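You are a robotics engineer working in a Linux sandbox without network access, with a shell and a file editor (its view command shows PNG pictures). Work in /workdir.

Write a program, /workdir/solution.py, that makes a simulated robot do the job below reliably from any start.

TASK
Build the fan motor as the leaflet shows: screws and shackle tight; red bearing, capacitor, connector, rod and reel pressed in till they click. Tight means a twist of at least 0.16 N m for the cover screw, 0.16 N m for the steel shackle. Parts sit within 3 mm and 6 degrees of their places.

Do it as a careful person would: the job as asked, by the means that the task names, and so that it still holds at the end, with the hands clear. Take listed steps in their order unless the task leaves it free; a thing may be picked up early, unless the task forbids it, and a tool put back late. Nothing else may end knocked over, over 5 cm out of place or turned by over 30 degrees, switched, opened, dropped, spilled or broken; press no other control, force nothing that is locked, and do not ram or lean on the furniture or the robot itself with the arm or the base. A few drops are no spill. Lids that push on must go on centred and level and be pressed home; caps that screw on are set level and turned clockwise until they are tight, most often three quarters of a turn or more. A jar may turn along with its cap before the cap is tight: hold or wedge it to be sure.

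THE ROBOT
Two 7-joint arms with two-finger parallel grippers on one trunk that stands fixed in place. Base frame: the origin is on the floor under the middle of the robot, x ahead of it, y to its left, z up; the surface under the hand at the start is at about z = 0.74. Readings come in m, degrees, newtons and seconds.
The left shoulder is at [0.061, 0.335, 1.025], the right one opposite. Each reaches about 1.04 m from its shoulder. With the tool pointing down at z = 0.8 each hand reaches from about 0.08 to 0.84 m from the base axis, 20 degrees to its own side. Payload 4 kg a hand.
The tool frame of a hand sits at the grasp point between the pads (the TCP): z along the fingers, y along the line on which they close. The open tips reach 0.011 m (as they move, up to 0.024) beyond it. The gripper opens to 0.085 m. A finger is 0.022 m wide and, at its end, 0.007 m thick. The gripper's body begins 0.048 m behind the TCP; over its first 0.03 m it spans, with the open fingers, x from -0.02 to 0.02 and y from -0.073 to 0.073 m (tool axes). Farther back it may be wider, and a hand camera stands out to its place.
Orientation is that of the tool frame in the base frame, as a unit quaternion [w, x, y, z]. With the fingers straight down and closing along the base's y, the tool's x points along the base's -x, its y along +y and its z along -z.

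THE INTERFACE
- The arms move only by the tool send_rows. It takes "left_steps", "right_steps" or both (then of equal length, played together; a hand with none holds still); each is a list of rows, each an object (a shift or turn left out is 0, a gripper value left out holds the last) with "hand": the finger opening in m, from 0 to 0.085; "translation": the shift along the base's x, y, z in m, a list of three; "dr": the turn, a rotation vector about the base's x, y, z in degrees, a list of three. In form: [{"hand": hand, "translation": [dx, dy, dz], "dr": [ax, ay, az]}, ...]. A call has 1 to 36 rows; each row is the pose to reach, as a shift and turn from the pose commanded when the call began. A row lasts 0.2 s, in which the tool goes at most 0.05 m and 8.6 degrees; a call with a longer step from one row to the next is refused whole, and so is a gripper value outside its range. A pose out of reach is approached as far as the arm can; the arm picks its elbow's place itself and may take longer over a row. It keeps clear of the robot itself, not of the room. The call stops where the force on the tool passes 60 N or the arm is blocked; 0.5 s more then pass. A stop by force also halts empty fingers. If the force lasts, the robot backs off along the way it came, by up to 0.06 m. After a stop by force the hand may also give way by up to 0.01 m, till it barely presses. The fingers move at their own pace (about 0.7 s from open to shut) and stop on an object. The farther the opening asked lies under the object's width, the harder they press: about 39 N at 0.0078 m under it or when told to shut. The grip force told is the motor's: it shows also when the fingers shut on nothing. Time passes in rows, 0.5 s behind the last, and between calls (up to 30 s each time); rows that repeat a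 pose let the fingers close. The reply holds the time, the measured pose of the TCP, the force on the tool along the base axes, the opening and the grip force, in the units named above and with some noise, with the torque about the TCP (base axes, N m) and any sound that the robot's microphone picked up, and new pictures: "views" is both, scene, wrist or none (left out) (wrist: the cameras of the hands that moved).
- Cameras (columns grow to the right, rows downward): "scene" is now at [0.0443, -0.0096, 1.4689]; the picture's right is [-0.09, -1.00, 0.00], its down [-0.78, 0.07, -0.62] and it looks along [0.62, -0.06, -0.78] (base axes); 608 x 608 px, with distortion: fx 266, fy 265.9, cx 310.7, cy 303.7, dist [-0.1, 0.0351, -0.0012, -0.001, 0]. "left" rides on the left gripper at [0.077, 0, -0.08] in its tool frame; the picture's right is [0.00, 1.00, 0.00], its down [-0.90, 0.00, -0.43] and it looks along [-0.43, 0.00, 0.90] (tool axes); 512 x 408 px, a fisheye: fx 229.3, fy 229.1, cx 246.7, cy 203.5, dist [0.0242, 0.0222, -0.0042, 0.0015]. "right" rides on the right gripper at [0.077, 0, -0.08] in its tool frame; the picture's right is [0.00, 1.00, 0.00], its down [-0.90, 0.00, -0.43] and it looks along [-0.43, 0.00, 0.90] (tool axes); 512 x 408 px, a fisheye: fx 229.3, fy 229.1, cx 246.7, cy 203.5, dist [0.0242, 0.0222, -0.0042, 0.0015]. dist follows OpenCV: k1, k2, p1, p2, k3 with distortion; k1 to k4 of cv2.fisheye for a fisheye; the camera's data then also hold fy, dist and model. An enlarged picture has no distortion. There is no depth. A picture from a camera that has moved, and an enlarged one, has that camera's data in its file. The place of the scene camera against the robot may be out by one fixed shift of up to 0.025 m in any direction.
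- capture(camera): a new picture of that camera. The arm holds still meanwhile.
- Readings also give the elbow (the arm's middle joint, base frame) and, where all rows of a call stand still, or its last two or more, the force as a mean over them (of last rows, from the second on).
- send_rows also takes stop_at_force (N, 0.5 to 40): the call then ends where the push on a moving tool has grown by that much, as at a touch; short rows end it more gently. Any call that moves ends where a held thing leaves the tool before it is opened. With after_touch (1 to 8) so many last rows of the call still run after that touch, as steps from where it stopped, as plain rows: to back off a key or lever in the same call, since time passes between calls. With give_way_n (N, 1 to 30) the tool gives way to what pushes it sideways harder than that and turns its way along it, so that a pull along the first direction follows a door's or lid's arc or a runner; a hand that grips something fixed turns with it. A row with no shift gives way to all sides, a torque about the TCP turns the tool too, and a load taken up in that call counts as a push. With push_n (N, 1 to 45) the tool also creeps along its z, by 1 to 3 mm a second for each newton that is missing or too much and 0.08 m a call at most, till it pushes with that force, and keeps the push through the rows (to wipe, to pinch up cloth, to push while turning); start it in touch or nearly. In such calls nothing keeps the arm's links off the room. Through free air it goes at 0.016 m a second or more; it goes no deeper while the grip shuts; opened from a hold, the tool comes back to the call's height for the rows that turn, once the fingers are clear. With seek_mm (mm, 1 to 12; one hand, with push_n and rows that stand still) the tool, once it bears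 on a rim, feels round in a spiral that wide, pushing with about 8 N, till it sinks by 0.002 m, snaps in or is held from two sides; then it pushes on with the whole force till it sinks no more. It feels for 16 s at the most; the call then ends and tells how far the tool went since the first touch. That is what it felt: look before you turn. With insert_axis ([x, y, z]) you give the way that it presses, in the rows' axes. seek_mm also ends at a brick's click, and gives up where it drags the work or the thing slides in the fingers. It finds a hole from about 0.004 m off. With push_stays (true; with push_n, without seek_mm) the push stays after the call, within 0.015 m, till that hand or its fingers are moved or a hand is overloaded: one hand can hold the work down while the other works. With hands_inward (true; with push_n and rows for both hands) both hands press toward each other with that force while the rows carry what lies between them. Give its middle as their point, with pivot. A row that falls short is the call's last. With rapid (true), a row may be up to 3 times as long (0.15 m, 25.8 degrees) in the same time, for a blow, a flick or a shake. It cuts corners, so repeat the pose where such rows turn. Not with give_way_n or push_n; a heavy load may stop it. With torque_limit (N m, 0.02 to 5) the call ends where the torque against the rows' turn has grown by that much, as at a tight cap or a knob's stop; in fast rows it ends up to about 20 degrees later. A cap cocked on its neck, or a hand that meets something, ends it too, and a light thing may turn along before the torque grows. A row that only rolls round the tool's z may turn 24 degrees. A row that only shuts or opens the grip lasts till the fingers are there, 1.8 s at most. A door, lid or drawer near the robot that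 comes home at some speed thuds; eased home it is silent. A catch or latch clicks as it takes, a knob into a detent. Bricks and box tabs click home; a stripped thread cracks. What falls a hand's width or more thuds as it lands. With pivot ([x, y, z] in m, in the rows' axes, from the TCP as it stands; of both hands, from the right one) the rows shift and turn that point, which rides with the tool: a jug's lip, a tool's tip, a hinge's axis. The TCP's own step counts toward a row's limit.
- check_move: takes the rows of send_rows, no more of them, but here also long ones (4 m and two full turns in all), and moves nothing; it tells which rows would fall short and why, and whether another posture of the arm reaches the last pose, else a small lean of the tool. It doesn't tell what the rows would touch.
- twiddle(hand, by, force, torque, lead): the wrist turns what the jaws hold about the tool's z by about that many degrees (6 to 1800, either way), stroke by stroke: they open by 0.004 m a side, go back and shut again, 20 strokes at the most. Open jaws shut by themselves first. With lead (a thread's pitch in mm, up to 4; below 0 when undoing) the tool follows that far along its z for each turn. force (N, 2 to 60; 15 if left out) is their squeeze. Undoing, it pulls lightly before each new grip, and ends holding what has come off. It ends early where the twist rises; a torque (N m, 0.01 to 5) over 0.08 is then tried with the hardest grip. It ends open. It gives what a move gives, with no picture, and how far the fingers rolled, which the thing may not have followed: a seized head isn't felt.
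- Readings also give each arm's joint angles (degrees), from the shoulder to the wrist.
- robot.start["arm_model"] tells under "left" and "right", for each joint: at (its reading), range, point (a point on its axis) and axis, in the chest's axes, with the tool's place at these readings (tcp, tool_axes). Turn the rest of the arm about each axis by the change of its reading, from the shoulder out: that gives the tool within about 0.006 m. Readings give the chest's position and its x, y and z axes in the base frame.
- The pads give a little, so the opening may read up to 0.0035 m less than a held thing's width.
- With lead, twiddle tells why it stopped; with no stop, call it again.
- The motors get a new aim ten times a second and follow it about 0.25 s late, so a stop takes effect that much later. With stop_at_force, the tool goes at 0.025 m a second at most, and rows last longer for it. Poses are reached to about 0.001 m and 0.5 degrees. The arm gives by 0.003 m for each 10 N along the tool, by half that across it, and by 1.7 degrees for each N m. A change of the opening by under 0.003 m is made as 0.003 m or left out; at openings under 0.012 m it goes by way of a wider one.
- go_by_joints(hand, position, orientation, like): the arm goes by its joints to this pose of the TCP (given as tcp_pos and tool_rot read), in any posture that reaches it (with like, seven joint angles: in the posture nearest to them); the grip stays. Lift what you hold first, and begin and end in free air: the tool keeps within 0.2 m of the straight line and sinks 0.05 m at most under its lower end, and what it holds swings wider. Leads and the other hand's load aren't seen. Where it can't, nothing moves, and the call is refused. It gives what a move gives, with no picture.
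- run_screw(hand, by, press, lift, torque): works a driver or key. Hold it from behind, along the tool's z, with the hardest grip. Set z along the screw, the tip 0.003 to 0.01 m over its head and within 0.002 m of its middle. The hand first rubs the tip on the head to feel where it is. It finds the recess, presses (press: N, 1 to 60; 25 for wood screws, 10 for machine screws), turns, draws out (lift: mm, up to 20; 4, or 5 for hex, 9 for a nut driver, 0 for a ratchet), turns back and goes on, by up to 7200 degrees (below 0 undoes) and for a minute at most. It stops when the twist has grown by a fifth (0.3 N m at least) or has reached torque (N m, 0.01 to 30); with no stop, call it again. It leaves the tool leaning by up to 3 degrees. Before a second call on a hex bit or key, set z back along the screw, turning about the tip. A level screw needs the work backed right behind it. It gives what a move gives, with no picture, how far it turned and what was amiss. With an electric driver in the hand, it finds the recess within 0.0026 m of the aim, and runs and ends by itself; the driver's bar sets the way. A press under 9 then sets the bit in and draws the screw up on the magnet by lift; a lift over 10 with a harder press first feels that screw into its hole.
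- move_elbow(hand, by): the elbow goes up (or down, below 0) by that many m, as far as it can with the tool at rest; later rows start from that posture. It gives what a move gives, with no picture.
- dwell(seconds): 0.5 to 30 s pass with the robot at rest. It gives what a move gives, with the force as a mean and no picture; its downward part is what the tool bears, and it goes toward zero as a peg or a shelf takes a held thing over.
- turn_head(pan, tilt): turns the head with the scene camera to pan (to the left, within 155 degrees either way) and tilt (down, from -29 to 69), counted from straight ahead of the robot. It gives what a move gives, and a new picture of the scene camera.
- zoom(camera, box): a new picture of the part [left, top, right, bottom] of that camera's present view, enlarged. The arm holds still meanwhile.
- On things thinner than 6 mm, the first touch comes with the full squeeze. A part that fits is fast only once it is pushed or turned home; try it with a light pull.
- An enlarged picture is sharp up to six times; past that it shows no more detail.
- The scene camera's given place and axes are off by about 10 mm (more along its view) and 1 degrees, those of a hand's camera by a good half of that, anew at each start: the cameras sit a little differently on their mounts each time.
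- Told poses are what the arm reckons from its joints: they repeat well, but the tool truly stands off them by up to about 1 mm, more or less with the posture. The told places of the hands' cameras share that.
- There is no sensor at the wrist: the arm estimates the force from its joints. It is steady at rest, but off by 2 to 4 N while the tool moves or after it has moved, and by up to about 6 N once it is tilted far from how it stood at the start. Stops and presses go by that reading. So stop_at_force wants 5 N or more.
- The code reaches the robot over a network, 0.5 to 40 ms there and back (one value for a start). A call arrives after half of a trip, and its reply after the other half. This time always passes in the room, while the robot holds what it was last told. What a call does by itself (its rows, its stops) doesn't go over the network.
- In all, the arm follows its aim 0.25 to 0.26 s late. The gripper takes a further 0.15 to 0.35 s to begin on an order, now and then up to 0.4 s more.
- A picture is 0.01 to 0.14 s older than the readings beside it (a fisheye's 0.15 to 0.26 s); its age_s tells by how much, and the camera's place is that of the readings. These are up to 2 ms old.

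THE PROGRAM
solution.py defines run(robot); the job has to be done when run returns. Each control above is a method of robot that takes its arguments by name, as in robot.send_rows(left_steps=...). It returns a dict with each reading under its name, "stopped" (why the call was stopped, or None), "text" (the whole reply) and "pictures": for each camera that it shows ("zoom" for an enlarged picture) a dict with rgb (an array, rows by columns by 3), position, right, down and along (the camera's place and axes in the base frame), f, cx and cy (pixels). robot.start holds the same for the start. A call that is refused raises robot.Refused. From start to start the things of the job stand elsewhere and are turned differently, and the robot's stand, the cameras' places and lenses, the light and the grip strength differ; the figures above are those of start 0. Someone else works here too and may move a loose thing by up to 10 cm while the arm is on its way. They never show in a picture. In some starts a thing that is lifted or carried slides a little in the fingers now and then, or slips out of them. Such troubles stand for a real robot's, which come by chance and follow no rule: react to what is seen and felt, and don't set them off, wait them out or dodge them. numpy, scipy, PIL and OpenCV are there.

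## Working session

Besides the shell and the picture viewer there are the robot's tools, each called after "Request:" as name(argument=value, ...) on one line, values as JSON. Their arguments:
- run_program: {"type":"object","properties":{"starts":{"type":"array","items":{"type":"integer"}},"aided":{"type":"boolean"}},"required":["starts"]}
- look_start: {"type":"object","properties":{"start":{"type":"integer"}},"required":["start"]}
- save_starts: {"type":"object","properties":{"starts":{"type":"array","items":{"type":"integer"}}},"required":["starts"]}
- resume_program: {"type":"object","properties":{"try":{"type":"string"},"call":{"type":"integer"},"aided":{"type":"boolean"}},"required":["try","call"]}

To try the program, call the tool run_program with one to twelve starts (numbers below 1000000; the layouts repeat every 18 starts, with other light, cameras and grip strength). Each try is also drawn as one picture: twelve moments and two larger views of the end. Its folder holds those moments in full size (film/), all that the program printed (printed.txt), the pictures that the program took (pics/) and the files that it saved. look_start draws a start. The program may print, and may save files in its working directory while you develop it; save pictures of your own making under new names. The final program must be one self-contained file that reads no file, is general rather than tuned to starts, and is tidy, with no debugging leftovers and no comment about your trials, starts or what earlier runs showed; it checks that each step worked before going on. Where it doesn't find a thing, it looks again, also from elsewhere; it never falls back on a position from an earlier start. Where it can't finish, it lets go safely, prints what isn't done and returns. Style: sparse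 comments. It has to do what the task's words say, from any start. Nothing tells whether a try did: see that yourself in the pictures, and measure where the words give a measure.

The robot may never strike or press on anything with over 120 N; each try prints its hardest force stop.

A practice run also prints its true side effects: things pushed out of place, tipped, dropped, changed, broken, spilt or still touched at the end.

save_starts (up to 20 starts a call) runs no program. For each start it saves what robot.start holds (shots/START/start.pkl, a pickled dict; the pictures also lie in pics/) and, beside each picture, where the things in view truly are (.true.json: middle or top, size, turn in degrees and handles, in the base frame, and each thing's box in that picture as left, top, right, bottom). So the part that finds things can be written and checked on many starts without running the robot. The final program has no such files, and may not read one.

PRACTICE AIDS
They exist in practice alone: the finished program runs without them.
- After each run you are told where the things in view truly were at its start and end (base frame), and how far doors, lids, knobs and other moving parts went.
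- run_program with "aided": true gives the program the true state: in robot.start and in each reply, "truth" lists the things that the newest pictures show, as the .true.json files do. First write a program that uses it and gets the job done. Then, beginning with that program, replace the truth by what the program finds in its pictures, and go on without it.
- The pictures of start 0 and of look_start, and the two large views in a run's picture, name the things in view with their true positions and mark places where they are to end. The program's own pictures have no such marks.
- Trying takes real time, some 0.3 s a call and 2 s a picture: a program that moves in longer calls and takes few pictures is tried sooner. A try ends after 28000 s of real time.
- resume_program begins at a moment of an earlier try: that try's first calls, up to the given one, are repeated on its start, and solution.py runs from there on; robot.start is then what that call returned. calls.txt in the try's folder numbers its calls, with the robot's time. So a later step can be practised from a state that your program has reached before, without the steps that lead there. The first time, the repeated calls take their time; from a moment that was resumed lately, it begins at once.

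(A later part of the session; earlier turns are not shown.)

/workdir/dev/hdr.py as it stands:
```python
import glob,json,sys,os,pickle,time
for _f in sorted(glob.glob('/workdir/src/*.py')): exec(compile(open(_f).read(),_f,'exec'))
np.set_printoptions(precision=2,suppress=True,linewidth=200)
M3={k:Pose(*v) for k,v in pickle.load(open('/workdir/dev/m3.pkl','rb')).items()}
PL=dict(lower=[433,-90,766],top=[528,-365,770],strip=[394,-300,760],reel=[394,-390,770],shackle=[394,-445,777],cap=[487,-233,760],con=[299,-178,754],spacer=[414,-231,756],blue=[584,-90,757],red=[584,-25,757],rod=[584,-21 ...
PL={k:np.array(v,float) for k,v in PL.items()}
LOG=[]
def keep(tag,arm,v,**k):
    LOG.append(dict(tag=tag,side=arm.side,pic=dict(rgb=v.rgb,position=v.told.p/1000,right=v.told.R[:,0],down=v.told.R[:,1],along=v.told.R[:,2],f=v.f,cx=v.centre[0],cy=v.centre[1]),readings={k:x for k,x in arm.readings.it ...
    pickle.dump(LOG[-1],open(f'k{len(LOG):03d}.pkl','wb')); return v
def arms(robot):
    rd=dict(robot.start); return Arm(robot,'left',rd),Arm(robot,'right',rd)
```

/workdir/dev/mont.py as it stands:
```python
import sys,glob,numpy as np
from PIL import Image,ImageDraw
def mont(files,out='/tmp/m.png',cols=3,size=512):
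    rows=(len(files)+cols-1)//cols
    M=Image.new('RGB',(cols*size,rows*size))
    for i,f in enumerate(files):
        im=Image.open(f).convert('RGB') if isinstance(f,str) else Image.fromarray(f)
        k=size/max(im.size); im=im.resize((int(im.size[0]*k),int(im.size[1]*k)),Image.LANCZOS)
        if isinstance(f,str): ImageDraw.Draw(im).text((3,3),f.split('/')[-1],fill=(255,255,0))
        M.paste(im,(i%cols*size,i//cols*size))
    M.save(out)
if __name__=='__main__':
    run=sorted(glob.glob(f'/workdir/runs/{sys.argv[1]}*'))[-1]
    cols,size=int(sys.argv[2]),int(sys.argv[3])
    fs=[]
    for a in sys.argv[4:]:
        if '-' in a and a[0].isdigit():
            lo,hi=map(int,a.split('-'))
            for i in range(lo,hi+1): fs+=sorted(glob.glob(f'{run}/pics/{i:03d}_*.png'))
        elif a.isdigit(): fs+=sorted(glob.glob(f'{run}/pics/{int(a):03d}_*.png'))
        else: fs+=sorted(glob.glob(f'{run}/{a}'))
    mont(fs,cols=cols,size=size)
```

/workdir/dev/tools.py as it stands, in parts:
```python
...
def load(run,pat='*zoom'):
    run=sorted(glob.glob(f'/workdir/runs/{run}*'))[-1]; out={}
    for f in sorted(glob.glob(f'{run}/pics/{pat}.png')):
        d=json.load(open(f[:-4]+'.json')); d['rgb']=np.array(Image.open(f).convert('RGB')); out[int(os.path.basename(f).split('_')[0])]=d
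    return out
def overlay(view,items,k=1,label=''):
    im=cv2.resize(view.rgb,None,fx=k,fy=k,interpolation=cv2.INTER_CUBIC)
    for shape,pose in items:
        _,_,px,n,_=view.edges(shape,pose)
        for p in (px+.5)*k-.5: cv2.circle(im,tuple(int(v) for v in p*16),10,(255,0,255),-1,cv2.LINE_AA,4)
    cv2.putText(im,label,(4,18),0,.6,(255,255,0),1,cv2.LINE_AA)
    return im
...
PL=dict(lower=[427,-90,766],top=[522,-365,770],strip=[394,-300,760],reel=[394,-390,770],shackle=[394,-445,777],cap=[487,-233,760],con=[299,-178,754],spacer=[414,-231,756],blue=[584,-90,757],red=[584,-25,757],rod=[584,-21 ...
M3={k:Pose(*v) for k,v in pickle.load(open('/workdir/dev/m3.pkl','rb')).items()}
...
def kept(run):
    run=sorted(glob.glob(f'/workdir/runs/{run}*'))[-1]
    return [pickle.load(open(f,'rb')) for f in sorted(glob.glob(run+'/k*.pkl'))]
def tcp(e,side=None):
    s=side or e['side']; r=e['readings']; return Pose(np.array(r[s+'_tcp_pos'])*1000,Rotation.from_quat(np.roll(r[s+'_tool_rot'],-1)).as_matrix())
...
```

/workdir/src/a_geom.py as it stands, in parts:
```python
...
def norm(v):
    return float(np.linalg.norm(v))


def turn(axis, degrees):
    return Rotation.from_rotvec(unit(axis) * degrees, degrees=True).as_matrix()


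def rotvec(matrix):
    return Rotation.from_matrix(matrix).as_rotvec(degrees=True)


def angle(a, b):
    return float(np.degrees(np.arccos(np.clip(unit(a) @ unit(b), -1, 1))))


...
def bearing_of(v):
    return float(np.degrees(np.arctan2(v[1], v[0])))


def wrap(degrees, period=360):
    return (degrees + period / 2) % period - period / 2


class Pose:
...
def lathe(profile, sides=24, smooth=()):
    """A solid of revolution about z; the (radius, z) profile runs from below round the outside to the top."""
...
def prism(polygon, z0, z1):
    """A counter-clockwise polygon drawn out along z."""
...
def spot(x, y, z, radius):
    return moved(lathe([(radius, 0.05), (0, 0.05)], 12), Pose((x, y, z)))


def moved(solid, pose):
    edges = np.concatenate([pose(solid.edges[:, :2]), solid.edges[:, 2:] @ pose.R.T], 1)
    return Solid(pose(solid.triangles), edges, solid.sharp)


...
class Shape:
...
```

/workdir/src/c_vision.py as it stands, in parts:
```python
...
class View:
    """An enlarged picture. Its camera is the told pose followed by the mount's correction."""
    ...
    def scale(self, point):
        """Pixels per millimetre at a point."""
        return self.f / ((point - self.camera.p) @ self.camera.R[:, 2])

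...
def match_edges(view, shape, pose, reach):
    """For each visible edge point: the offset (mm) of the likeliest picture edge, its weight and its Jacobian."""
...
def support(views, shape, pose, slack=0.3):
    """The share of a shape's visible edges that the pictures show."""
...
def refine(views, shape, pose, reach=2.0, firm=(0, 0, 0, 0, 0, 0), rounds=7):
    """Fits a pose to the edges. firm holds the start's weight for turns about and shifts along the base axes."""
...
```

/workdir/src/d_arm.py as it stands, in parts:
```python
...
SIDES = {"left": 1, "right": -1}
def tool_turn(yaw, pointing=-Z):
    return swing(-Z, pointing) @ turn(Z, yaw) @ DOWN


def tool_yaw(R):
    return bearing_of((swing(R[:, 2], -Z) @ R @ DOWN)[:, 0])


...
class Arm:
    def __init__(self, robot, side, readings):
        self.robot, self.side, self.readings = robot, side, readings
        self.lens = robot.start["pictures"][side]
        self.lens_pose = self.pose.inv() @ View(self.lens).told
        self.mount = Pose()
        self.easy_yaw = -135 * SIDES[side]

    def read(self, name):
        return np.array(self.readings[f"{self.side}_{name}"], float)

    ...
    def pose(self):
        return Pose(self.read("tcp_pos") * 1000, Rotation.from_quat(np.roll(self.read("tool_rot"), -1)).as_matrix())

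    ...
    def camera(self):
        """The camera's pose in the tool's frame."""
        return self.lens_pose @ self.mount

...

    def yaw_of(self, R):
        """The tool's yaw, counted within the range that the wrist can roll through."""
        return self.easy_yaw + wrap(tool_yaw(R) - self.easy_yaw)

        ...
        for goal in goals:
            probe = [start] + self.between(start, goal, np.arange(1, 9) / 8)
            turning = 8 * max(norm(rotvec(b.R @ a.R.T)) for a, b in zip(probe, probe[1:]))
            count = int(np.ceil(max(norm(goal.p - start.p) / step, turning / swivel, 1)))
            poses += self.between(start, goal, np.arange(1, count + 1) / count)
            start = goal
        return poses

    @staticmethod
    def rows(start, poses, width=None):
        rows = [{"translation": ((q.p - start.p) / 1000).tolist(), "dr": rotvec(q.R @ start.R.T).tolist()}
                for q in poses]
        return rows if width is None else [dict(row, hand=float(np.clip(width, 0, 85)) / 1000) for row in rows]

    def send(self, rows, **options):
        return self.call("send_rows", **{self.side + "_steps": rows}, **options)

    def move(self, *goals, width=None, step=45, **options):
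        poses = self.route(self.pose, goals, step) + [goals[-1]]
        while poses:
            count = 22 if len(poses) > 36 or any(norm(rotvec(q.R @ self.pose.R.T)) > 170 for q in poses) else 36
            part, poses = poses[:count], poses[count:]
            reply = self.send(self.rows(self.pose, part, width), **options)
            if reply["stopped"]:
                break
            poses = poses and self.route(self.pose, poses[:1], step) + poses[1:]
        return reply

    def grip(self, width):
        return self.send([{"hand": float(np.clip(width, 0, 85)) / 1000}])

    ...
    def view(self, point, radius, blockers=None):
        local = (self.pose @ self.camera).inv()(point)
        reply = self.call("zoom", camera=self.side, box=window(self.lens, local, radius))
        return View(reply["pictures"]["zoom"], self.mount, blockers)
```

View /tmp/m.png

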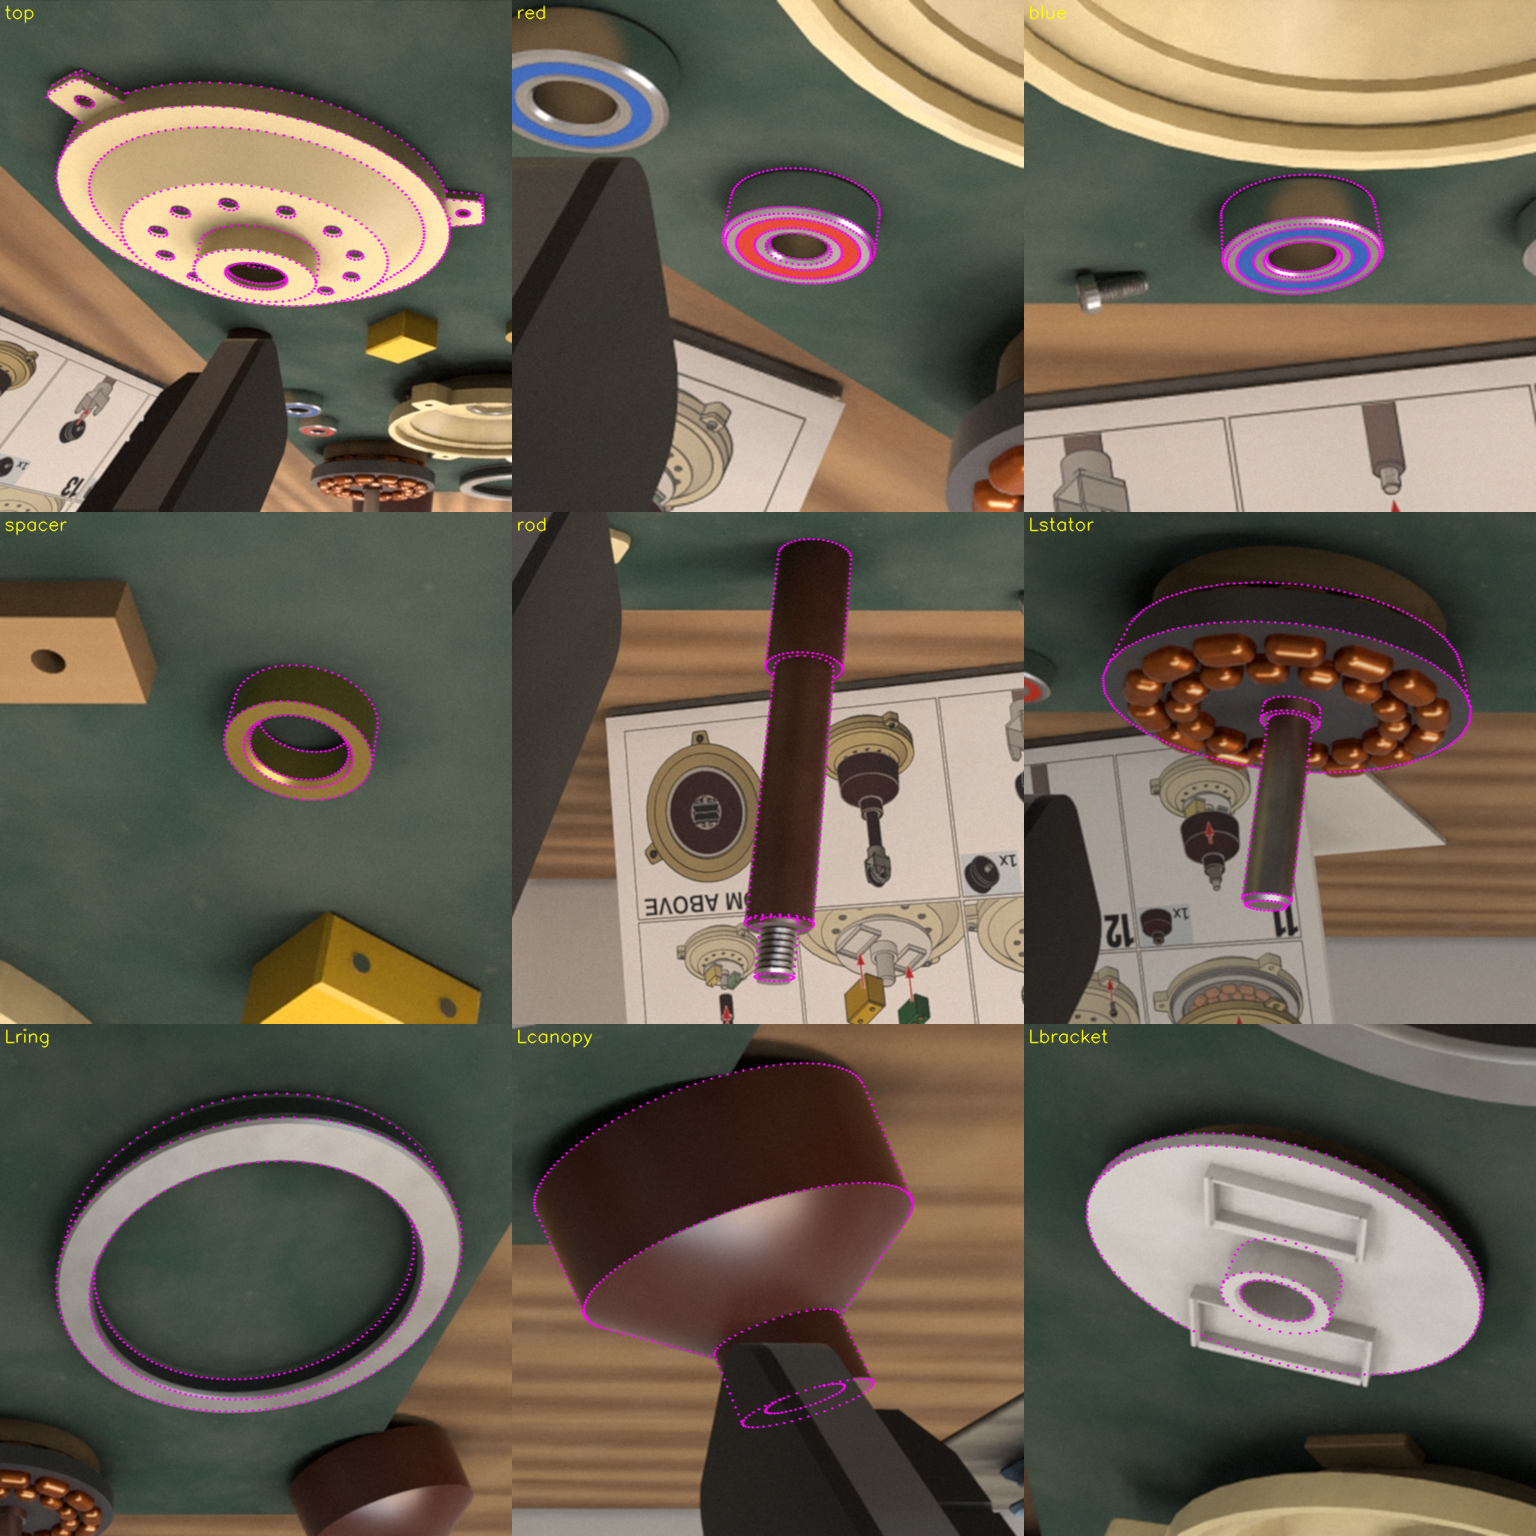

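```bash
cd /workdir; cat > src/b_parts.py <<'E'
# ---------------------------------------------------------------- the parts, with z up and the origin at the foot

EAR_ANGLES = (180, 60, -60)
EAR_RADIUS = 85.0
UPRIGHT = Pose(R=[[0, 0, 1], [1, 0, 0], [0, 1, 0]])


def ears(z0, z1):
    ear = prism([(77, -11.6), (92.6, -9.3), (93.6, -8), (93.6, 8), (92.6, 9.3), (77, 11.6)], z0, z1)
    return [moved(s, Pose(R=turn(Z, a))) for a in EAR_ANGLES for s in (ear, spot(EAR_RADIUS, 0, z1, 2.8))]


def circle_of(count, radius, phase=0.0):
    return [radius * turn(Z, phase + 360 * i / count)[:2, 0] for i in range(count)]


def race(outer, seal, bore, height):
    return Shape(1.2, lathe([(outer - 0.8, 0), (outer, 1), (outer, height - 1), (outer - 0.8, height),
                             (seal[0], height), (seal[1], height), (bore + 0.8, height), (bore, height - 1),
                             (bore, 0.5)], 32))


def pocket(y, half_x, half_y, z0, z1):
    return [box(-half_x - 1.5, half_x + 1.5, y + s * half_y - 0.75 + 0.75 * s, y + s * half_y + 0.75 + 0.75 * s, z0, z1)
            for s in (-1, 1)] + [box(s * (half_x + 0.75) - 0.75, s * (half_x + 0.75) + 0.75, y - half_y, y + half_y, z0, z1)
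                                 for s in (-1, 1)]


def fork(x0, x1):
    prong = [(2.9, 34), (15, 34), (12.5, 49.7), (6, 49.7), (2.9, 45)]
    return [moved(s, UPRIGHT) for s in (prism(prong, x0, x1), prism([(-y, z) for y, z in prong[::-1]], x0, x1),
                                        box(-15, 15, 16, 34, x0, x1))]


POCKETS = {"capacitor": -26.0, "connector": 24.0}
SHAPES = {
    "base": Shape(3, lathe([(0, 0), (52, 0), (79.2, 18.3), (79.2, 29), (75.7, 29), (74.5, 27.7), (74.5, 21.4),
                            (64.1, 21.5), (50.5, 4), (22, 3), (22.1, 8.8), (17.1, 8.8), (16.3, 3), (0, 3)], 48),
                  *ears(19, 29)),
    "red bearing": race(16, (13, 9.2), 6.2, 10),
    "ring": Shape(3, lathe([(74, 0), (74, 11.5), (74, 14), (61.3, 14), (61.3, 11.5), (61.3, 0)], 48)),
    "stator": Shape(2, lathe([(0, 0), (6, 0), (6, 15), (59.6, 15), (59.6, 29.2), (9.5, 29.2), (9.5, 34.4),
                              (7.4, 34.4), (7.4, 92.8), (6, 94.3), (0, 94.3)], 32)),
    "spacer": Shape(1.2, lathe([(11.4, 0), (11.4, 8), (8.5, 8), (7.75, 7), (7.75, 0.5)], 32)),
    "blue bearing": race(17.5, (14.5, 10.8), 7.75, 11),
    "cover": Shape(3, lathe([(79.2, 0), (79.2, 10.4), (68, 10.4), (53.2, 24.2), (24.1, 24.2), (24.1, 35),
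                             (12.15, 35), (12.15, 32), (19, 32), (19, 21), (52, 21), (74.5, 7), (74.5, 0)], 48),
                   *ears(0, 4), *[spot(x, y, 24.2, 3.3) for x, y in circle_of(12, 39.6)]),
    "screw": Shape(0.6, lathe([(0, 0), (2.4, 0), (2.4, 12), (4.5, 12), (4.5, 15), (3.5, 16.1), (0, 16.1)], 20)),
    "bracket": Shape(2, lathe([(11.6, 0), (11.6, 6), (42.2, 6), (42.2, 9.3), (11.6, 9.3), (11.6, 18.6), (8.6, 18.6),
                               (7.8, 17.8), (7.8, 0)], 32),
                     *pocket(POCKETS["capacitor"], 18.3, 8.8, 9.3, 13.3),
                     *pocket(POCKETS["connector"], 14.3, 6.8, 9.3, 13.3)),
    "capacitor": Shape(1.5, box(-18, 18, -8.5, 8.5, 0, 26), *[spot(x, 0, 26, 1.8) for x in (-10, 10)]),
    "connector": Shape(1.2, box(-14, 14, -6.5, 6.5, 0, 18), *[spot(x, 0, 18, 2.2) for x in (-9, 0, 9)]),
    "rod": Shape(2, lathe([(0, 0), (13.4, 0), (13.4, 43), (10.25, 43), (10.25, 123.5), (5.8, 123.5), (5.8, 138.5),
                           (0, 138.5)])),
    "canopy": Shape(2.5, lathe([(51, 0), (48.2, 35.4), (17.9, 57.8), (17.9, 78), (11.5, 78), (10.9, 77), (10.9, 56),
                                (46, 34), (49, 0)], 40)),
    "shackle": Shape(1.5, lathe([(0, 0), (11, 0), (11, 13)]), box(-14.5, 14.5, -15, 15, 13, 16),
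                     *fork(11.5, 14.5), *fork(-14.5, -11.5)),
    "reel": Shape(1.2, lathe([(0, 0), (2.6, 0), (2.6, 7), (15, 7), (16.5, 8.5), (16.5, 12), (14, 18), (16.5, 24),
                              (16.5, 27.5), (15, 29), (2.6, 29), (2.6, 36), (0, 36)], 32, smooth=(4, 5, 7, 8))),
    "driver": Shape(2.5, lathe([(0, 0), (3, 5), (3, 102), (11, 102), (13.8, 107), (13.5, 126), (16.5, 160),
                                (16.8, 188), (13.5, 199), (7, 203.5), (0, 204)], 20, smooth=(1, 3, 4, 6, 8, 9))),
}


def finger_tip(width):
    """How far the tips reach beyond the TCP."""
    return np.sqrt(57.15 ** 2 - (width / 2 - 6.2) ** 2) - 32.6


def hand_boxes(width):
    """The hand as boxes in the tool's frame: the pads come first."""
    gap, tip = width / 2, finger_tip(width)
    finger = [(-11, 11, gap, gap + 6.5, tip - 37.5, tip), (-7.5, 7.5, gap + 6.5, gap + 13.5, tip - 40, tip - 6),
              (-17.5, 17.5, gap + 1, gap + 34, tip - 56, tip - 39), (-19.5, 19.5, 8, 63 + width / 6, -95, tip - 54)]
    fingers = [(b[0], b[1], *sorted((s * b[2], s * b[3])), b[4], b[5]) for b in finger for s in (1, -1)]
    return np.array(fingers + [(-15, 15, -30, 30, -100, -48), (-38, 38, -38, 38, -180, -98),
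                               (-56, -29, -21, 21, -123, -83), (30, 101, -17, 17, -126, -81),
                               (30, 84, -46, 46, -174, -130), (-46, 46, -46, 46, -340, -180)], float)


def pads(width):
    return Shape(1.2, *[box(*b) for b in hand_boxes(width)[:2]])
E
cat > /tmp/a.py <<'E'
exec(open('/workdir/dev/tools.py').read())
K=kept('006'); VV={k:[View(d,M3['left' if k[0]=='L' else 'right']) for d in l] for k,l in pickle.load(open('/tmp/vv.pkl','rb')).items()}
o=[]
for e in K:
    if e['tag']=='own':
        v=View(e['pic'],M3['right']); T=tcp(e); w=e['readings']['right_gripper_width']*1000
        for s in (0,1):
            S=Shape(1.2,box(*hand_boxes(w)[s])); q=refine([v],S,T,3,firm=(1e3,)*3+(0,0,0)); print(w,s,(T.inv()@q).p,round(support([v],S,q),2))
        if w in(30.4,): q=refine([v],pads(w),T,3,firm=(1e3,)*3+(0,0,0)); o.append(overlay(v,[(pads(w),q)],2)[150:662,300:812])
z=752.4
def chk(n,key,pose,idx,firm=(1e4,1e4,0,0,0,1e4)):
    V=VV[key]; S=SHAPES[n]; pose=refine(V,S,pose,3,firm=firm); print(n,pose.p,pose.tilt,pose.yaw,[round(support([v],S,pose),2) for v in V])
    V=sorted(V,key=lambda v:angle(pose.p-v.camera.p,-Z))
    for i in idx: o.append(overlay(V[i],[(S,refine([V[i]],S,pose,1,firm=(1e3,1e3,1e3,0,0,1)))],1,n))
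chk('shackle','shackle',Pose((393.5,-445,z)),(-1,-3,-4))
chk('reel','reel',Pose((394-18,-390,769),turn(Y,90)),(0,-1),(0,)*6)
chk('driver','driver',Pose((337,-467,768),turn(X,-90)),(0,),(0,)*6)
chk('bracket','Lbracket',Pose((384.6,59.6,754.4)),(0,-1))
mont(o,cols=3)
E
python3 /tmp/a.py
```

```text
85.1 0 [ 1.13  0.28 -0.68] 0.43
85.1 1 [ 1.96 -0.38 -1.26] 0.38
50.4 0 [ 1.25 -0.13 -0.39] 0.39
50.4 1 [ 2.43 -0.16 -1.65] 0.42
30.4 0 [ 1.25 -0.3  -0.38] 0.43
30.4 1 [ 2.43 -0.32 -1.74] 0.34
10.3 0 [ 1.25 -0.25 -0.31] 0.35
10.3 1 [ 2.29 -0.53 -1.49] 0.42
0.0 0 [-14.33   2.09  17.88] 0.45
0.0 1 [0.11 0.4  1.  ] 0.37
shackle [ 393.96 -445.7   752.4 ] 0.0003257311504258076 0.21928010517371 [np.float64(0.34), np.float64(0.07), np.float64(0.24), np.float64(0.31), np.float64(0.15), np.float64(0.28), np.float64(0.17), np.float64(0.1)]
reel [ 375.21 -390.44  770.15] 92.19242572085786 -0.2545422717636835 [np.float64(0.23), np.float64(0.28), np.float64(0.22), np.float64(0.09), np.float64(0.17), np.float64(0.13), np.float64(0.29), np.float64(0.21)]
driver [ 338.15 -467.14  765.78] 89.45716642008688 1.6398696335378444 [np.float64(0.2), np.float64(0.31), np.float64(0.32), np.float64(0.19), np.float64(0.11)]
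bracket [384.45  59.76 754.4 ] 0.0003331971295521406 0.1001944420157675 [np.float64(0.14), np.float64(0.15), np.float64(0.48), np.float64(0.38)]
```

View /tmp/m.png

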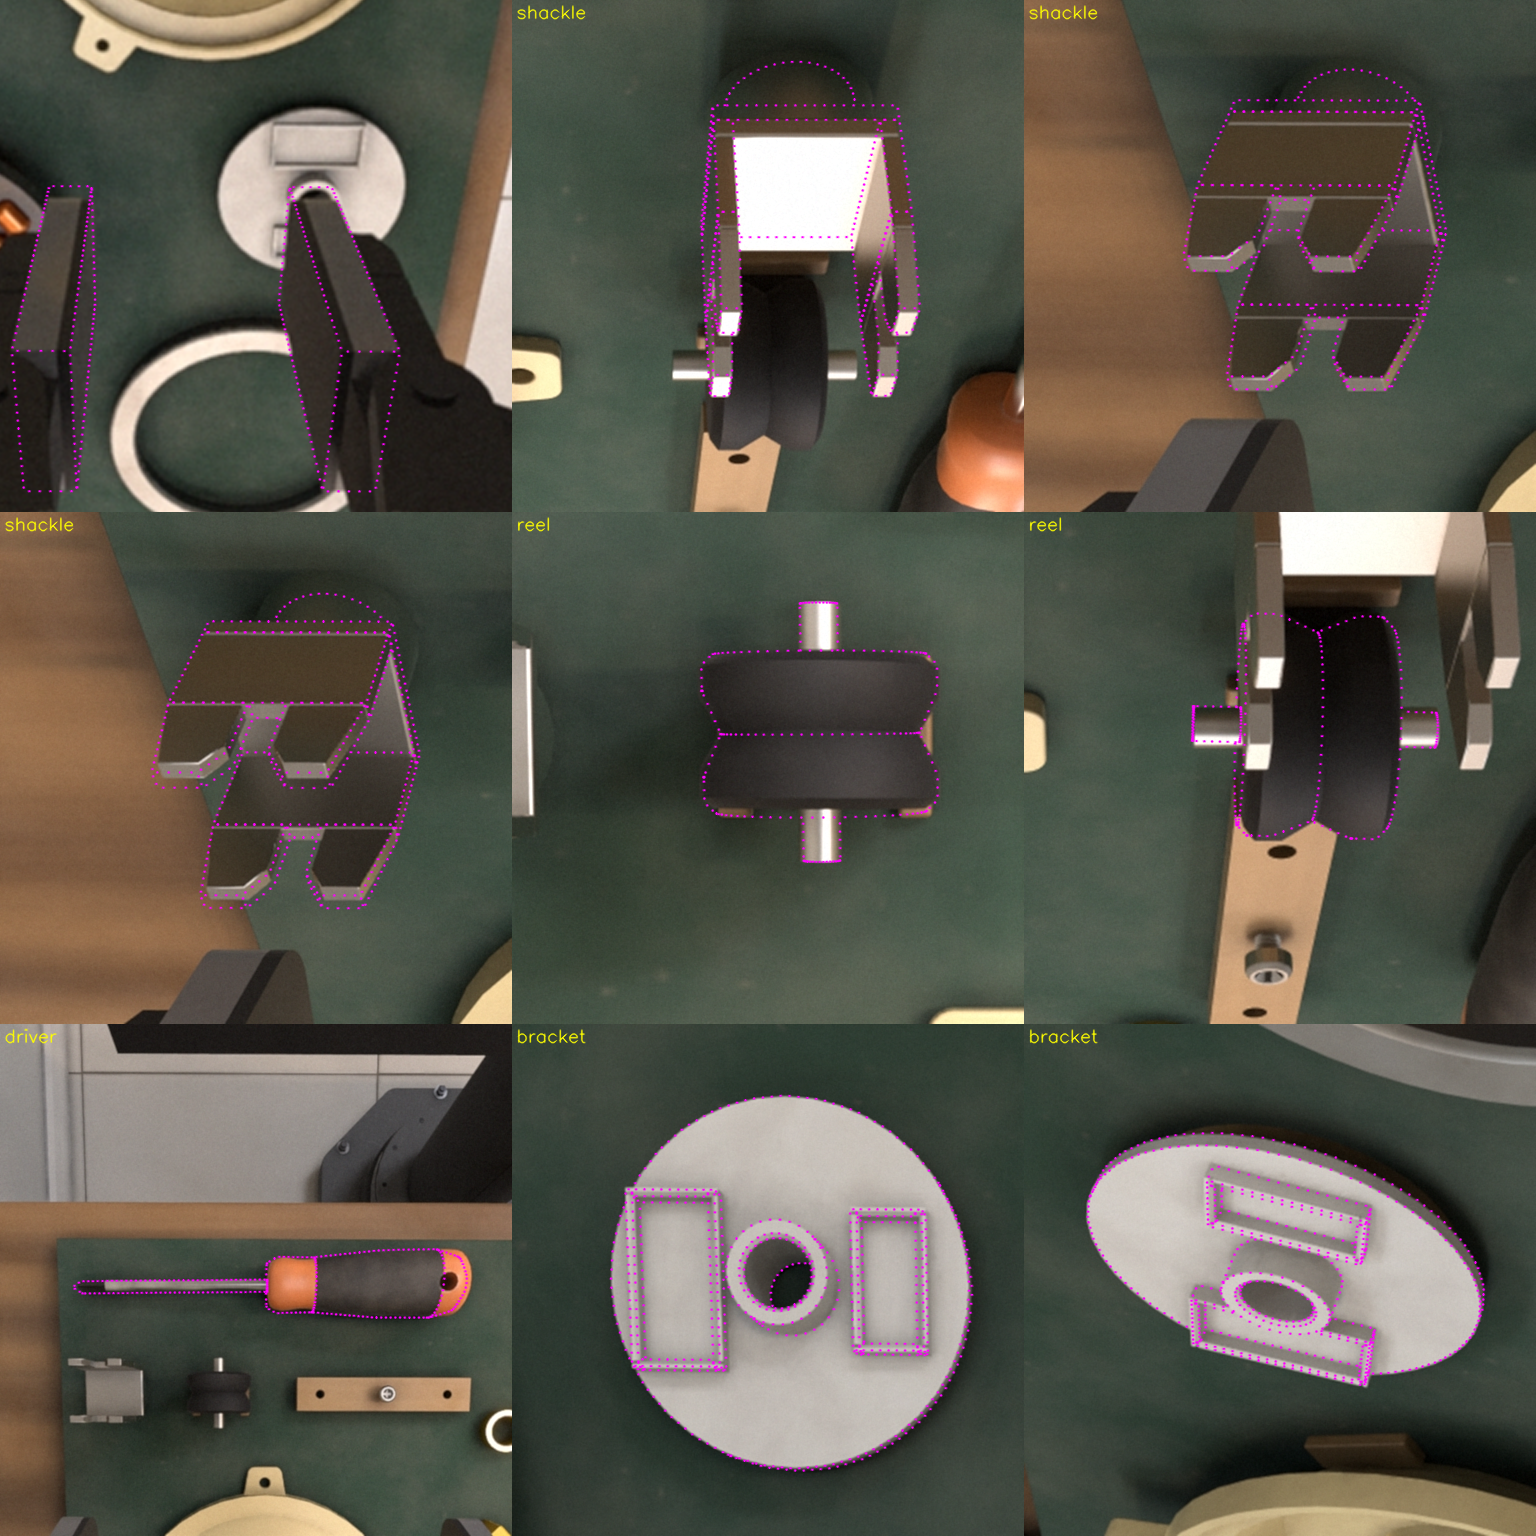

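```bash
cd /workdir; cat >> dev/tools.py <<'E'
def pfit(views,build,x,poses,spacing,wins=(2,1.5,1,.7,.5,.4,.4),slide=3.0,vfirm=None):
    """fit shape parameters; each view's pose may shift a little"""
    x=np.array(x,float); poses=list(poses); p0=[q.p.copy() for q in poses]
    ed=lambda x:np.concatenate([s.edges for s in build(*x)])
    for w in wins:
        S=Shape(spacing,*build(*x)); E=ed(x); e=E[S.source]
        t=(np.linalg.norm(S.points-e[:,0],axis=1)/np.maximum(np.linalg.norm(e[:,1]-e[:,0],axis=1),1e-9))[:,None]
        dP=np.stack([(lambda d:d[:,0]*(1-t)+d[:,1]*t)((ed(x+.01*np.eye(len(x))[i])-E)[S.source])/.01 for i in range(len(x))],2)
        n=len(x); J=[];O=[];W=[]
        for i,(v,q) in enumerate(zip(views,poses)):
            sh,o,wt,pull,pts=match_edges(v,S,q,w)
            j=np.zeros((len(sh),n+3*len(views))); j[:,:n]=np.einsum('ij,ijk->ik',pull@q.R,dP[sh]); j[:,n+3*i:n+3*i+3]=pull
            J.append(j);O.append(o);W.append(wt)
        J,O,W=map(np.concatenate,(J,O,W)); d=np.zeros(J.shape[1]); reg=np.r_[np.full(n,.5),np.full(3*len(views),slide)]
        dr=np.r_[np.zeros(n),np.concatenate([q.p-p for q,p in zip(poses,p0)])]
        for k in (1,.5,.3):
            ww=W/(1+((O-J@d)/(k*w))**2)**2
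            d=np.linalg.solve(J.T*ww@J+np.diag(reg),J.T*ww@O-reg*dr)
        x+=d[:n]; poses=[q+d[n+3*i:n+3*i+3] for i,q in enumerate(poses)]
    print(' '.join(f'{a}={b:.2f}[{c:.0f}]' for a,b,c in zip(build.__code__.co_varnames,x,np.diag(J.T*ww@J))), 'shift',np.mean([q.p-p for q,p in zip(poses,p0)],0))
    return Shape(spacing,*build(*x)),poses
E
cat > /tmp/a.py <<'E'
exec(open('/workdir/dev/tools.py').read())
K=kept('006'); VV={k:[View(d,M3['left' if k[0]=='L' else 'right']) for d in l] for k,l in pickle.load(open('/tmp/vv.pkl','rb')).items()}
o=[];z=752.4
def sh(r,z0,z1,z2,z3,z4,hx,ix,hy,s,s2,t):
    pr=[(s,z2),(hy,z2),(t,z4),(s2,z4),(s,z3)]
    f=lambda a,b:[moved(q,UPRIGHT) for q in (prism(pr,a,b),prism([(-y,z) for y,z in pr[::-1]],a,b),box(-hy,hy,z1,z2,a,b))]
    return [lathe([(0,0),(r,0),(r,z0)]),box(-hx,hx,-hy,hy,z0,z1),*f(ix,hx),*f(-hx,-ix)]
V=VV['shackle']; S,P=pfit(V,sh,[13.5,16,19,36,46,50,14.5,11.5,15,2.9,6,12.5],[Pose((393.9,-445.3,z))]*len(V),1.2,wins=(1.5,1,.7,.5,.4,.4))
o+=[overlay(V[i],[(S,P[i])]) for i in (0,2,4)]
def rl(a,b,c,d,e,f,g,h): return [lathe([(0,18-h),(a,18-h),(a,18-b),(c,18-b),(d,18-e),(d,18-f),(g,18),(d,18+f),(d,18+e),(c,18+b),(a,18+b),(a,18+h),(0,18+h)],32,smooth=(4,5,7,8))]
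V=VV['reel']; S,P=pfit(V,rl,[2.6,11,15,16.5,9.5,6,14,18],[Pose((393.6-18,-390.3,769.2),turn(Y,90))]*len(V),1.2,wins=(1.5,1,.7,.5,.4,.4))
o+=[overlay(V[i],[(S,P[i])]) for i in (4,)]
def cp(a,b,c,d,r): return [box(-a,a,-b,b,0,c),*[spot(x,0,c,r) for x in (-d,d)]]
V=VV['cap']; S=SHAPES['capacitor']
best=max((refine(V,S,Pose(np.array([487,-233,760.9])-13*Rm[:,2],Rm),4) for Rm in [turn(Z,a)@turn(X,90) for a in range(0,360,15)]),key=lambda q:support(V,S,q))
print(best.p,best.R)
S,P=pfit(V,cp,[18,8.5,26,10,1.8],[best]*len(V),1.2); o+=[overlay(V[i],[(S,P[i])]) for i in (3,)]
def sc(a,b,c,d,e,f): return [lathe([(0,0),(a,0),(a,b),(c,b),(c,d),(e,f),(0,f)],20)]
V=[v for v in VV['strip'] if v.scale(PL['strip'])>5]; S,P=pfit(V,sc,[2.4,12,4.5,15,3.5,16.1],[Pose((393.7,-300.2,752.4))]*len(V),.5,wins=(1,.7,.5,.4,.3)); o+=[cv2.resize(overlay(V[0],[(S,P[0])],3)[400:1000,450:1050],(512,512))]
mont(o,cols=3)
E
python3 /tmp/a.py
```

```text
r=14.13[15] z0=18.06[52] z1=18.88[74] z2=36.01[89] z3=45.33[2] z4=49.55[51] hx=14.51[441] ix=11.61[392] hy=14.83[288] s=3.63[52] s2=5.72[32] t=12.01[48] shift [-0.39 -0.04 -0.  ]
a=2.88[49] b=10.46[121] c=14.98[14] d=16.88[124] e=9.02[35] f=4.85[6] g=13.96[26] h=18.16[39] shift [-0.36  0.06 -0.09]
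[ 477.43 -223.44  760.15] [[ 0.71 -0.04  0.7 ]
 [ 0.71  0.02 -0.71]
 [ 0.01  1.    0.04]]
a=18.14[275] b=8.31[127] c=25.45[175] d=9.96[0] r=4.37[1] shift [ 0.03 -0.17  0.03]
a=2.26[2] b=12.36[2] c=4.14[28] d=15.24[4] e=3.25[16] f=16.27[6] shift [-0.07  0.03  0.  ]
```

View /tmp/m.png

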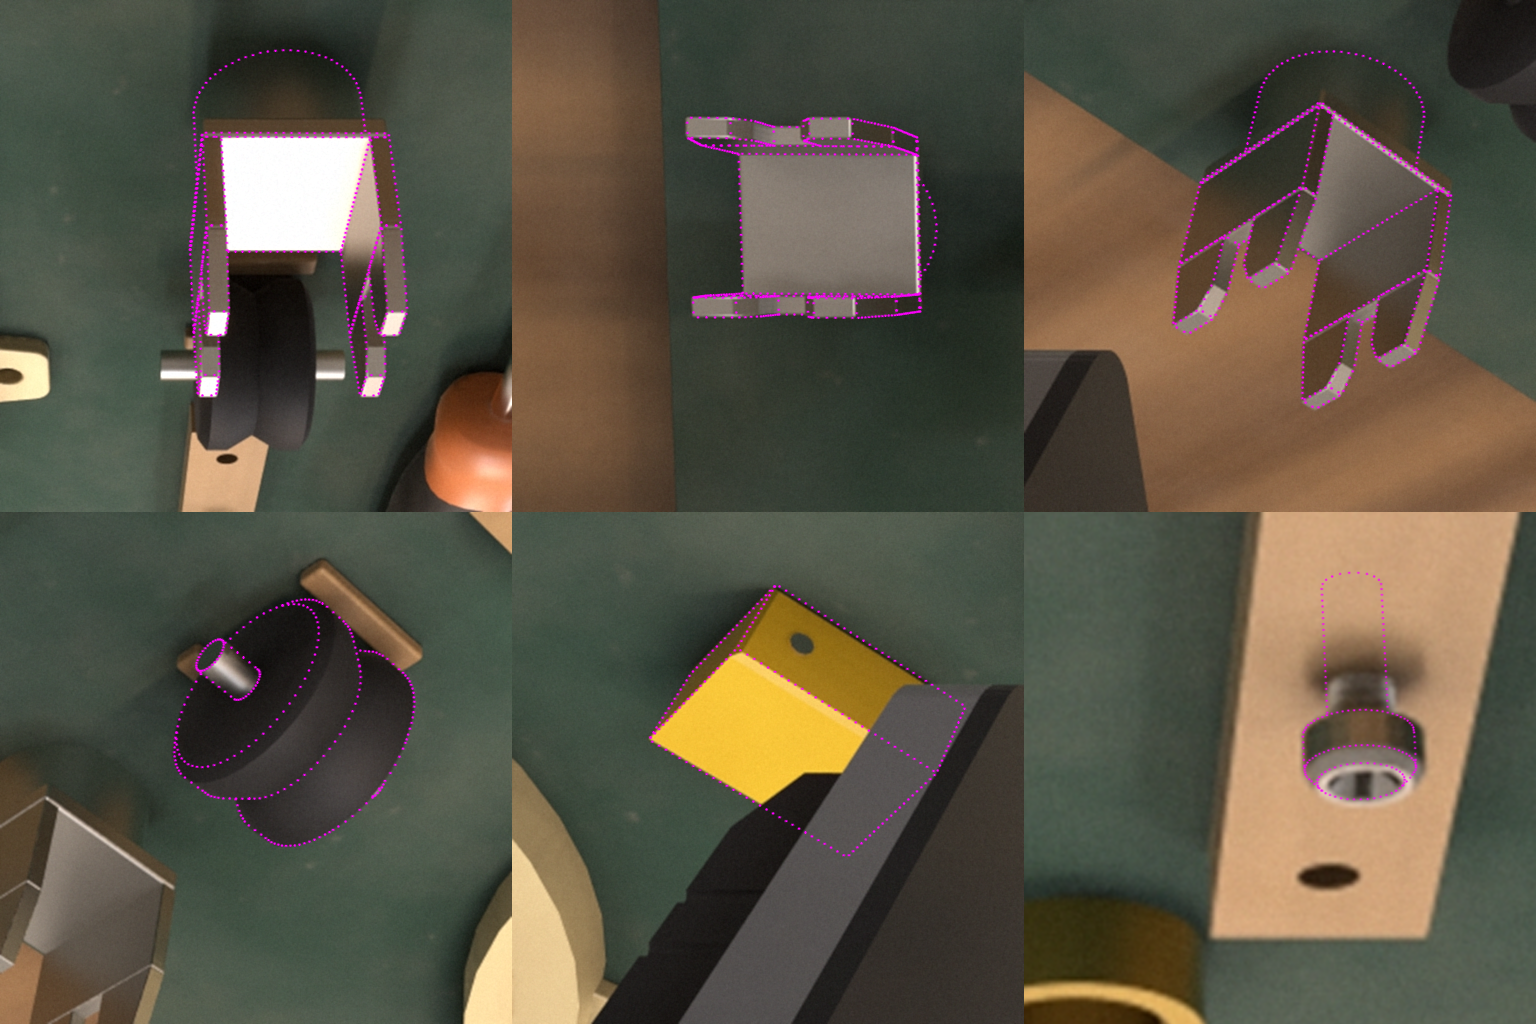

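```bash
cd /workdir; python3 - <<'E'
import re
p='src/b_parts.py'; s=open(p).read()
s=s.replace("prong = [(2.9, 34), (15, 34), (12.5, 49.7), (6, 49.7), (2.9, 45)]","prong = [(3.4, 36), (14.9, 36), (12, 49.7), (5.8, 49.7), (3.4, 45.3)]")
s=s.replace("box(-15, 15, 16, 34, x0, x1)","box(-14.9, 14.9, 18.9, 36, x0, x1)")
s=s.replace("lathe([(0, 0), (11, 0), (11, 13)]), box(-14.5, 14.5, -15, 15, 13, 16)","lathe([(0, 0), (13.9, 0), (13.9, 16)]), box(-14.5, 14.5, -14.9, 14.9, 16, 18.9)")
s=s.replace("""[(0, 0), (2.6, 0), (2.6, 7), (15, 7), (16.5, 8.5), (16.5, 12), (14, 18), (16.5, 24),
                              (16.5, 27.5), (15, 29), (2.6, 29), (2.6, 36), (0, 36)]""","""[(0, 0), (2.9, 0), (2.9, 7.5), (15, 7.5), (16.7, 9), (16.7, 13), (14, 18), (16.7, 23),
                              (16.7, 27), (15, 28.5), (2.9, 28.5), (2.9, 36), (0, 36)]""")
s+='''

def hand_triangles(width):
    return np.concatenate([box(*b).triangles for b in hand_boxes(width)[:9] + [-0.6, 0.6] * 3])
'''
open(p,'w').write(s)
p='src/d_arm.py'; s=open(p).read()
s=s.replace("""        self.easy_yaw = -135 * SIDES[side]
""","""        model = robot.start["arm_model"][side]
        self.shoulder = (np.array(model["point"][1]) + robot.start["chest position"]) * 1000
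        self.roll_sign = -np.sign(np.dot(model["axis"][6], model["tool_axes"][2]))
""")
a=s.index("    def yaw_of("); b=s.index("    @staticmethod")
s=s[:a]+'''    def roll(self, pose):
        """About where the last joint stands at a pose, counted like the tool's yaw."""
        return wrap(tool_yaw(pose.R) - bearing_of(pose.p - self.shoulder) - 180)

    def route(self, goals, step=45, swivel=7.5):
        """Poses through the goals, turning the way round that the wrist allows."""
        poses, start = [], self.pose
        joint = self.roll_sign * self.read("joint angles")[6]
        roll = joint + wrap(self.roll(start) - joint)
        for goal in goals:
            yaw = tool_yaw(start.R)
            by = wrap(tool_yaw(goal.R) - yaw)
            roll += by - wrap(bearing_of(goal.p - self.shoulder) - bearing_of(start.p - self.shoulder))
            if abs(roll) > 180 and abs(by) > 25 or abs(roll) > 215:
                by, roll = by + wrap(roll) - roll, wrap(roll)

            def at(share):
                pointing = start.R[:, 2] + share * (goal.R[:, 2] - start.R[:, 2])
                return Pose(start.p + share * (goal.p - start.p), tool_turn(yaw + share * by, pointing))

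            turning = 12 * max(norm(rotvec(at((i + 1) / 12).R @ at(i / 12).R.T)) for i in range(12))
            count = int(np.ceil(max(norm(goal.p - start.p) / step, turning / swivel, 1)))
            poses += [at((i + 1) / count) for i in range(count)]
            start = goal
        return poses

'''+s[b:]
a=s.index("    def move("); b=s.index("    def grip(")
s=s[:a]+'''    def move(self, *goals, width=None, step=45, **options):
        poses = self.route(goals, step) + [goals[-1]]
        start = self.pose
        for first in range(0, len(poses), 22):
            part = poses[first:first + 22]
            reply = self.send(self.rows(start, part, width), **options)
            if reply["stopped"]:
                break
            start = part[-1]
        return reply

'''+s[b:]
open(p,'w').write(s)
E
cat >> dev/hdr.py <<'E'
def say(tag,A,r=None):
    ex=[l for l in r['text'].split('\n') if not l.startswith(('left','right','chest','head','t:'))] if r else ''
    print(tag,A.pose.p,'F',A.read('wrist_force'),'T',A.read('torque'),'w',round(A.width,1),A.read('grasp_force'),r and r['stopped'],ex)
def look(A,name,pose,others=(),firm=(1e4,1e4,0,0,0,5),reach=2,rad=None,at=None):
    S=SHAPES[name]; bl=np.concatenate([A.pose(hand_triangles(A.width))]+[q(SHAPES[n].triangles) for n,q in others])
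    v=keep(name,A,A.view(pose(S.middle) if at is None else at,rad or S.radius+8,bl),pose=(pose.p,pose.R),others=[(n,q.p,q.R) for n,q in others])
    q=refine([v],S,pose,reach,firm); LOG[-1]['fit']=(q.p,q.R); pickle.dump(LOG[-1],open(f'k{len(LOG):03d}.pkl','wb'))
    print('  look',name,q.p,'d',q.p-pose.p,'tilt %.2f yaw %.2f sup %.2f'%(q.tilt,q.yaw,support([v],S,q))); return q
def settle(A,g,n=2):
    A.move(g); es=[A.pose.p-g.p]
    for i in range(n):
        if norm(A.pose.p-g.p)<.25: break
        A.move(g); es.append(A.pose.p-g.p)
    print('  settle',*es)
E
cat >> dev/tools.py <<'E'
def showk(run,ids,mounts,cols=3,size=512):
    K=kept(run); o=[]
    for i in ids:
        e=K[i]; v=View(e['pic'],mounts[e['side']]); w=e['readings'][e['side']+'_gripper_width']*1000
        v.blockers=np.concatenate([tcp(e)(hand_triangles(w))]+[Pose(p,R)(SHAPES[n].triangles) for n,p,R in e.get('others',[])])
        o.append(overlay(v,[(SHAPES[e['tag']],Pose(*e['fit']))] if 'fit' in e else [],1,f"{i} {e['tag']}"))
    mont(o,cols=cols,size=size)
E
cat > solution.py <<'E'
exec(open('/workdir/dev/hdr.py').read())
def run(robot):
    L,R=arms(robot); L.mount,R.mount=M3['left'],M3['right']; t0=time.time(); z=752.4
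    L.move(Pose((400,480,1080),tool_turn(90)))
    W={'base':Pose((433.2,-90,z))}
    def job(A,name,pose,level,width,recv,dz,entry,off=0,yaw=90,rel=0):
        print('==',name)
        Rm=tool_turn(yaw); g=lambda q:Pose(q.p+Rm[:,1]*off+Z*(level+finger_tip(width)),Rm)
        A.move(Pose(np.r_[A.pose.p[:2],960],A.pose.R),Pose(np.r_[g(pose).p[:2],960],Rm),g(pose)+Z*45,width=width+16)
        pose=look(A,name,pose,reach=3,firm=(1e4,1e4,0,0,0,1e4))
        settle(A,g(pose)+Z*6); say('down',A,A.move(g(pose),stop_at_force=10)); say('grip',A,A.grip(width-9))
        rel0=A.pose.inv()@pose
        A.move(A.pose+Z*40,step=20); held=look(A,name,A.pose@rel0,firm=(.1,.1,0,0,0,0)); rel1=A.pose.inv()@held
        goal=lambda:Pose(W[recv].p+Z*dz,pose.R if name=='cover' else turn(Z,held.yaw))
        hov=goal()@rel1.inv()+Z*(entry+25)
        A.move(Pose(np.r_[A.pose.p[:2],950],A.pose.R),Pose(np.r_[hov.p[:2],950],hov.R),hov)
        held=look(A,name,A.pose@rel1,firm=(.1,.1,0,0,0,0)); rel1=A.pose.inv()@held
        W[recv]=look(A,recv,W[recv],[(n,q) for n,q in W.items() if n!=recv]+[(name,held)],firm=(1e4,1e4,0,0,0,20) if recv=='base' else (.1,.1,1,0,0,20))
        G=goal()@rel1.inv()
        settle(A,G+Z*(entry+3)); r=A.move(G+Z*(rel-1.5),stop_at_force=8,step=5); say('insert',A,r); print('  left',(A.pose@rel1).p-goal().p)
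        W[name]=goal(); return G,rel1
    def free(A,w,name):
        say('open',A,A.grip(w)); A.move(A.pose+Z*70); W[name]=look(A,name,W[name],[(n,q) for n,q in W.items() if n!=name],firm=(.1,.1,0,0,0,0),reach=4)
    G,rel=job(R,'red bearing',Pose((583,-25,z)),4,32,'base',3,5.8,rel=2.2); free(R,44,'red bearing')
    R.grip(0); R.move(Pose(W['base'].p+Z*(22+24.3),R.pose.R)); say('touch',R,R.move(R.pose+Z*-12,stop_at_force=5,step=3))
    for f in (10,20,30,40): say(f'push {f}',R,R.send([{}]*6,push_n=f))
    R.move(R.pose+Z*60,width=50); W['red bearing']=look(R,'red bearing',W['red bearing'],firm=(.1,.1,0,0,0,0),reach=4)
    R.move(R.pose+Z*150,Pose((400,-480,1080),tool_turn(180)))
    job(L,'ring',Pose((404,210,z)),4,13,'base',21.4,7.6,off=-67.6,yaw=180,rel=4); free(L,26,'ring')
    job(L,'stator',Pose((555,90.3,755)),66,15,'base',3,10); free(L,35,'stator')
    L.move(L.pose+Z*100,Pose((400,480,1080),tool_turn(90)))
    job(R,'spacer',Pose((413.3,-231.2,z)),2,23,'stator',34.4,60,yaw=180); free(R,35,'spacer')
    job(R,'blue bearing',Pose((583,-89.5,z)),3,35,'stator',42.4,52); free(R,47,'blue bearing')
    job(R,'cover',Pose((528.6,-364.7,z)),25.5,48,'base',29,40,yaw=180); free(R,62,'cover')
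    print(time.time()-t0)
E
```

```text
(no output)
```

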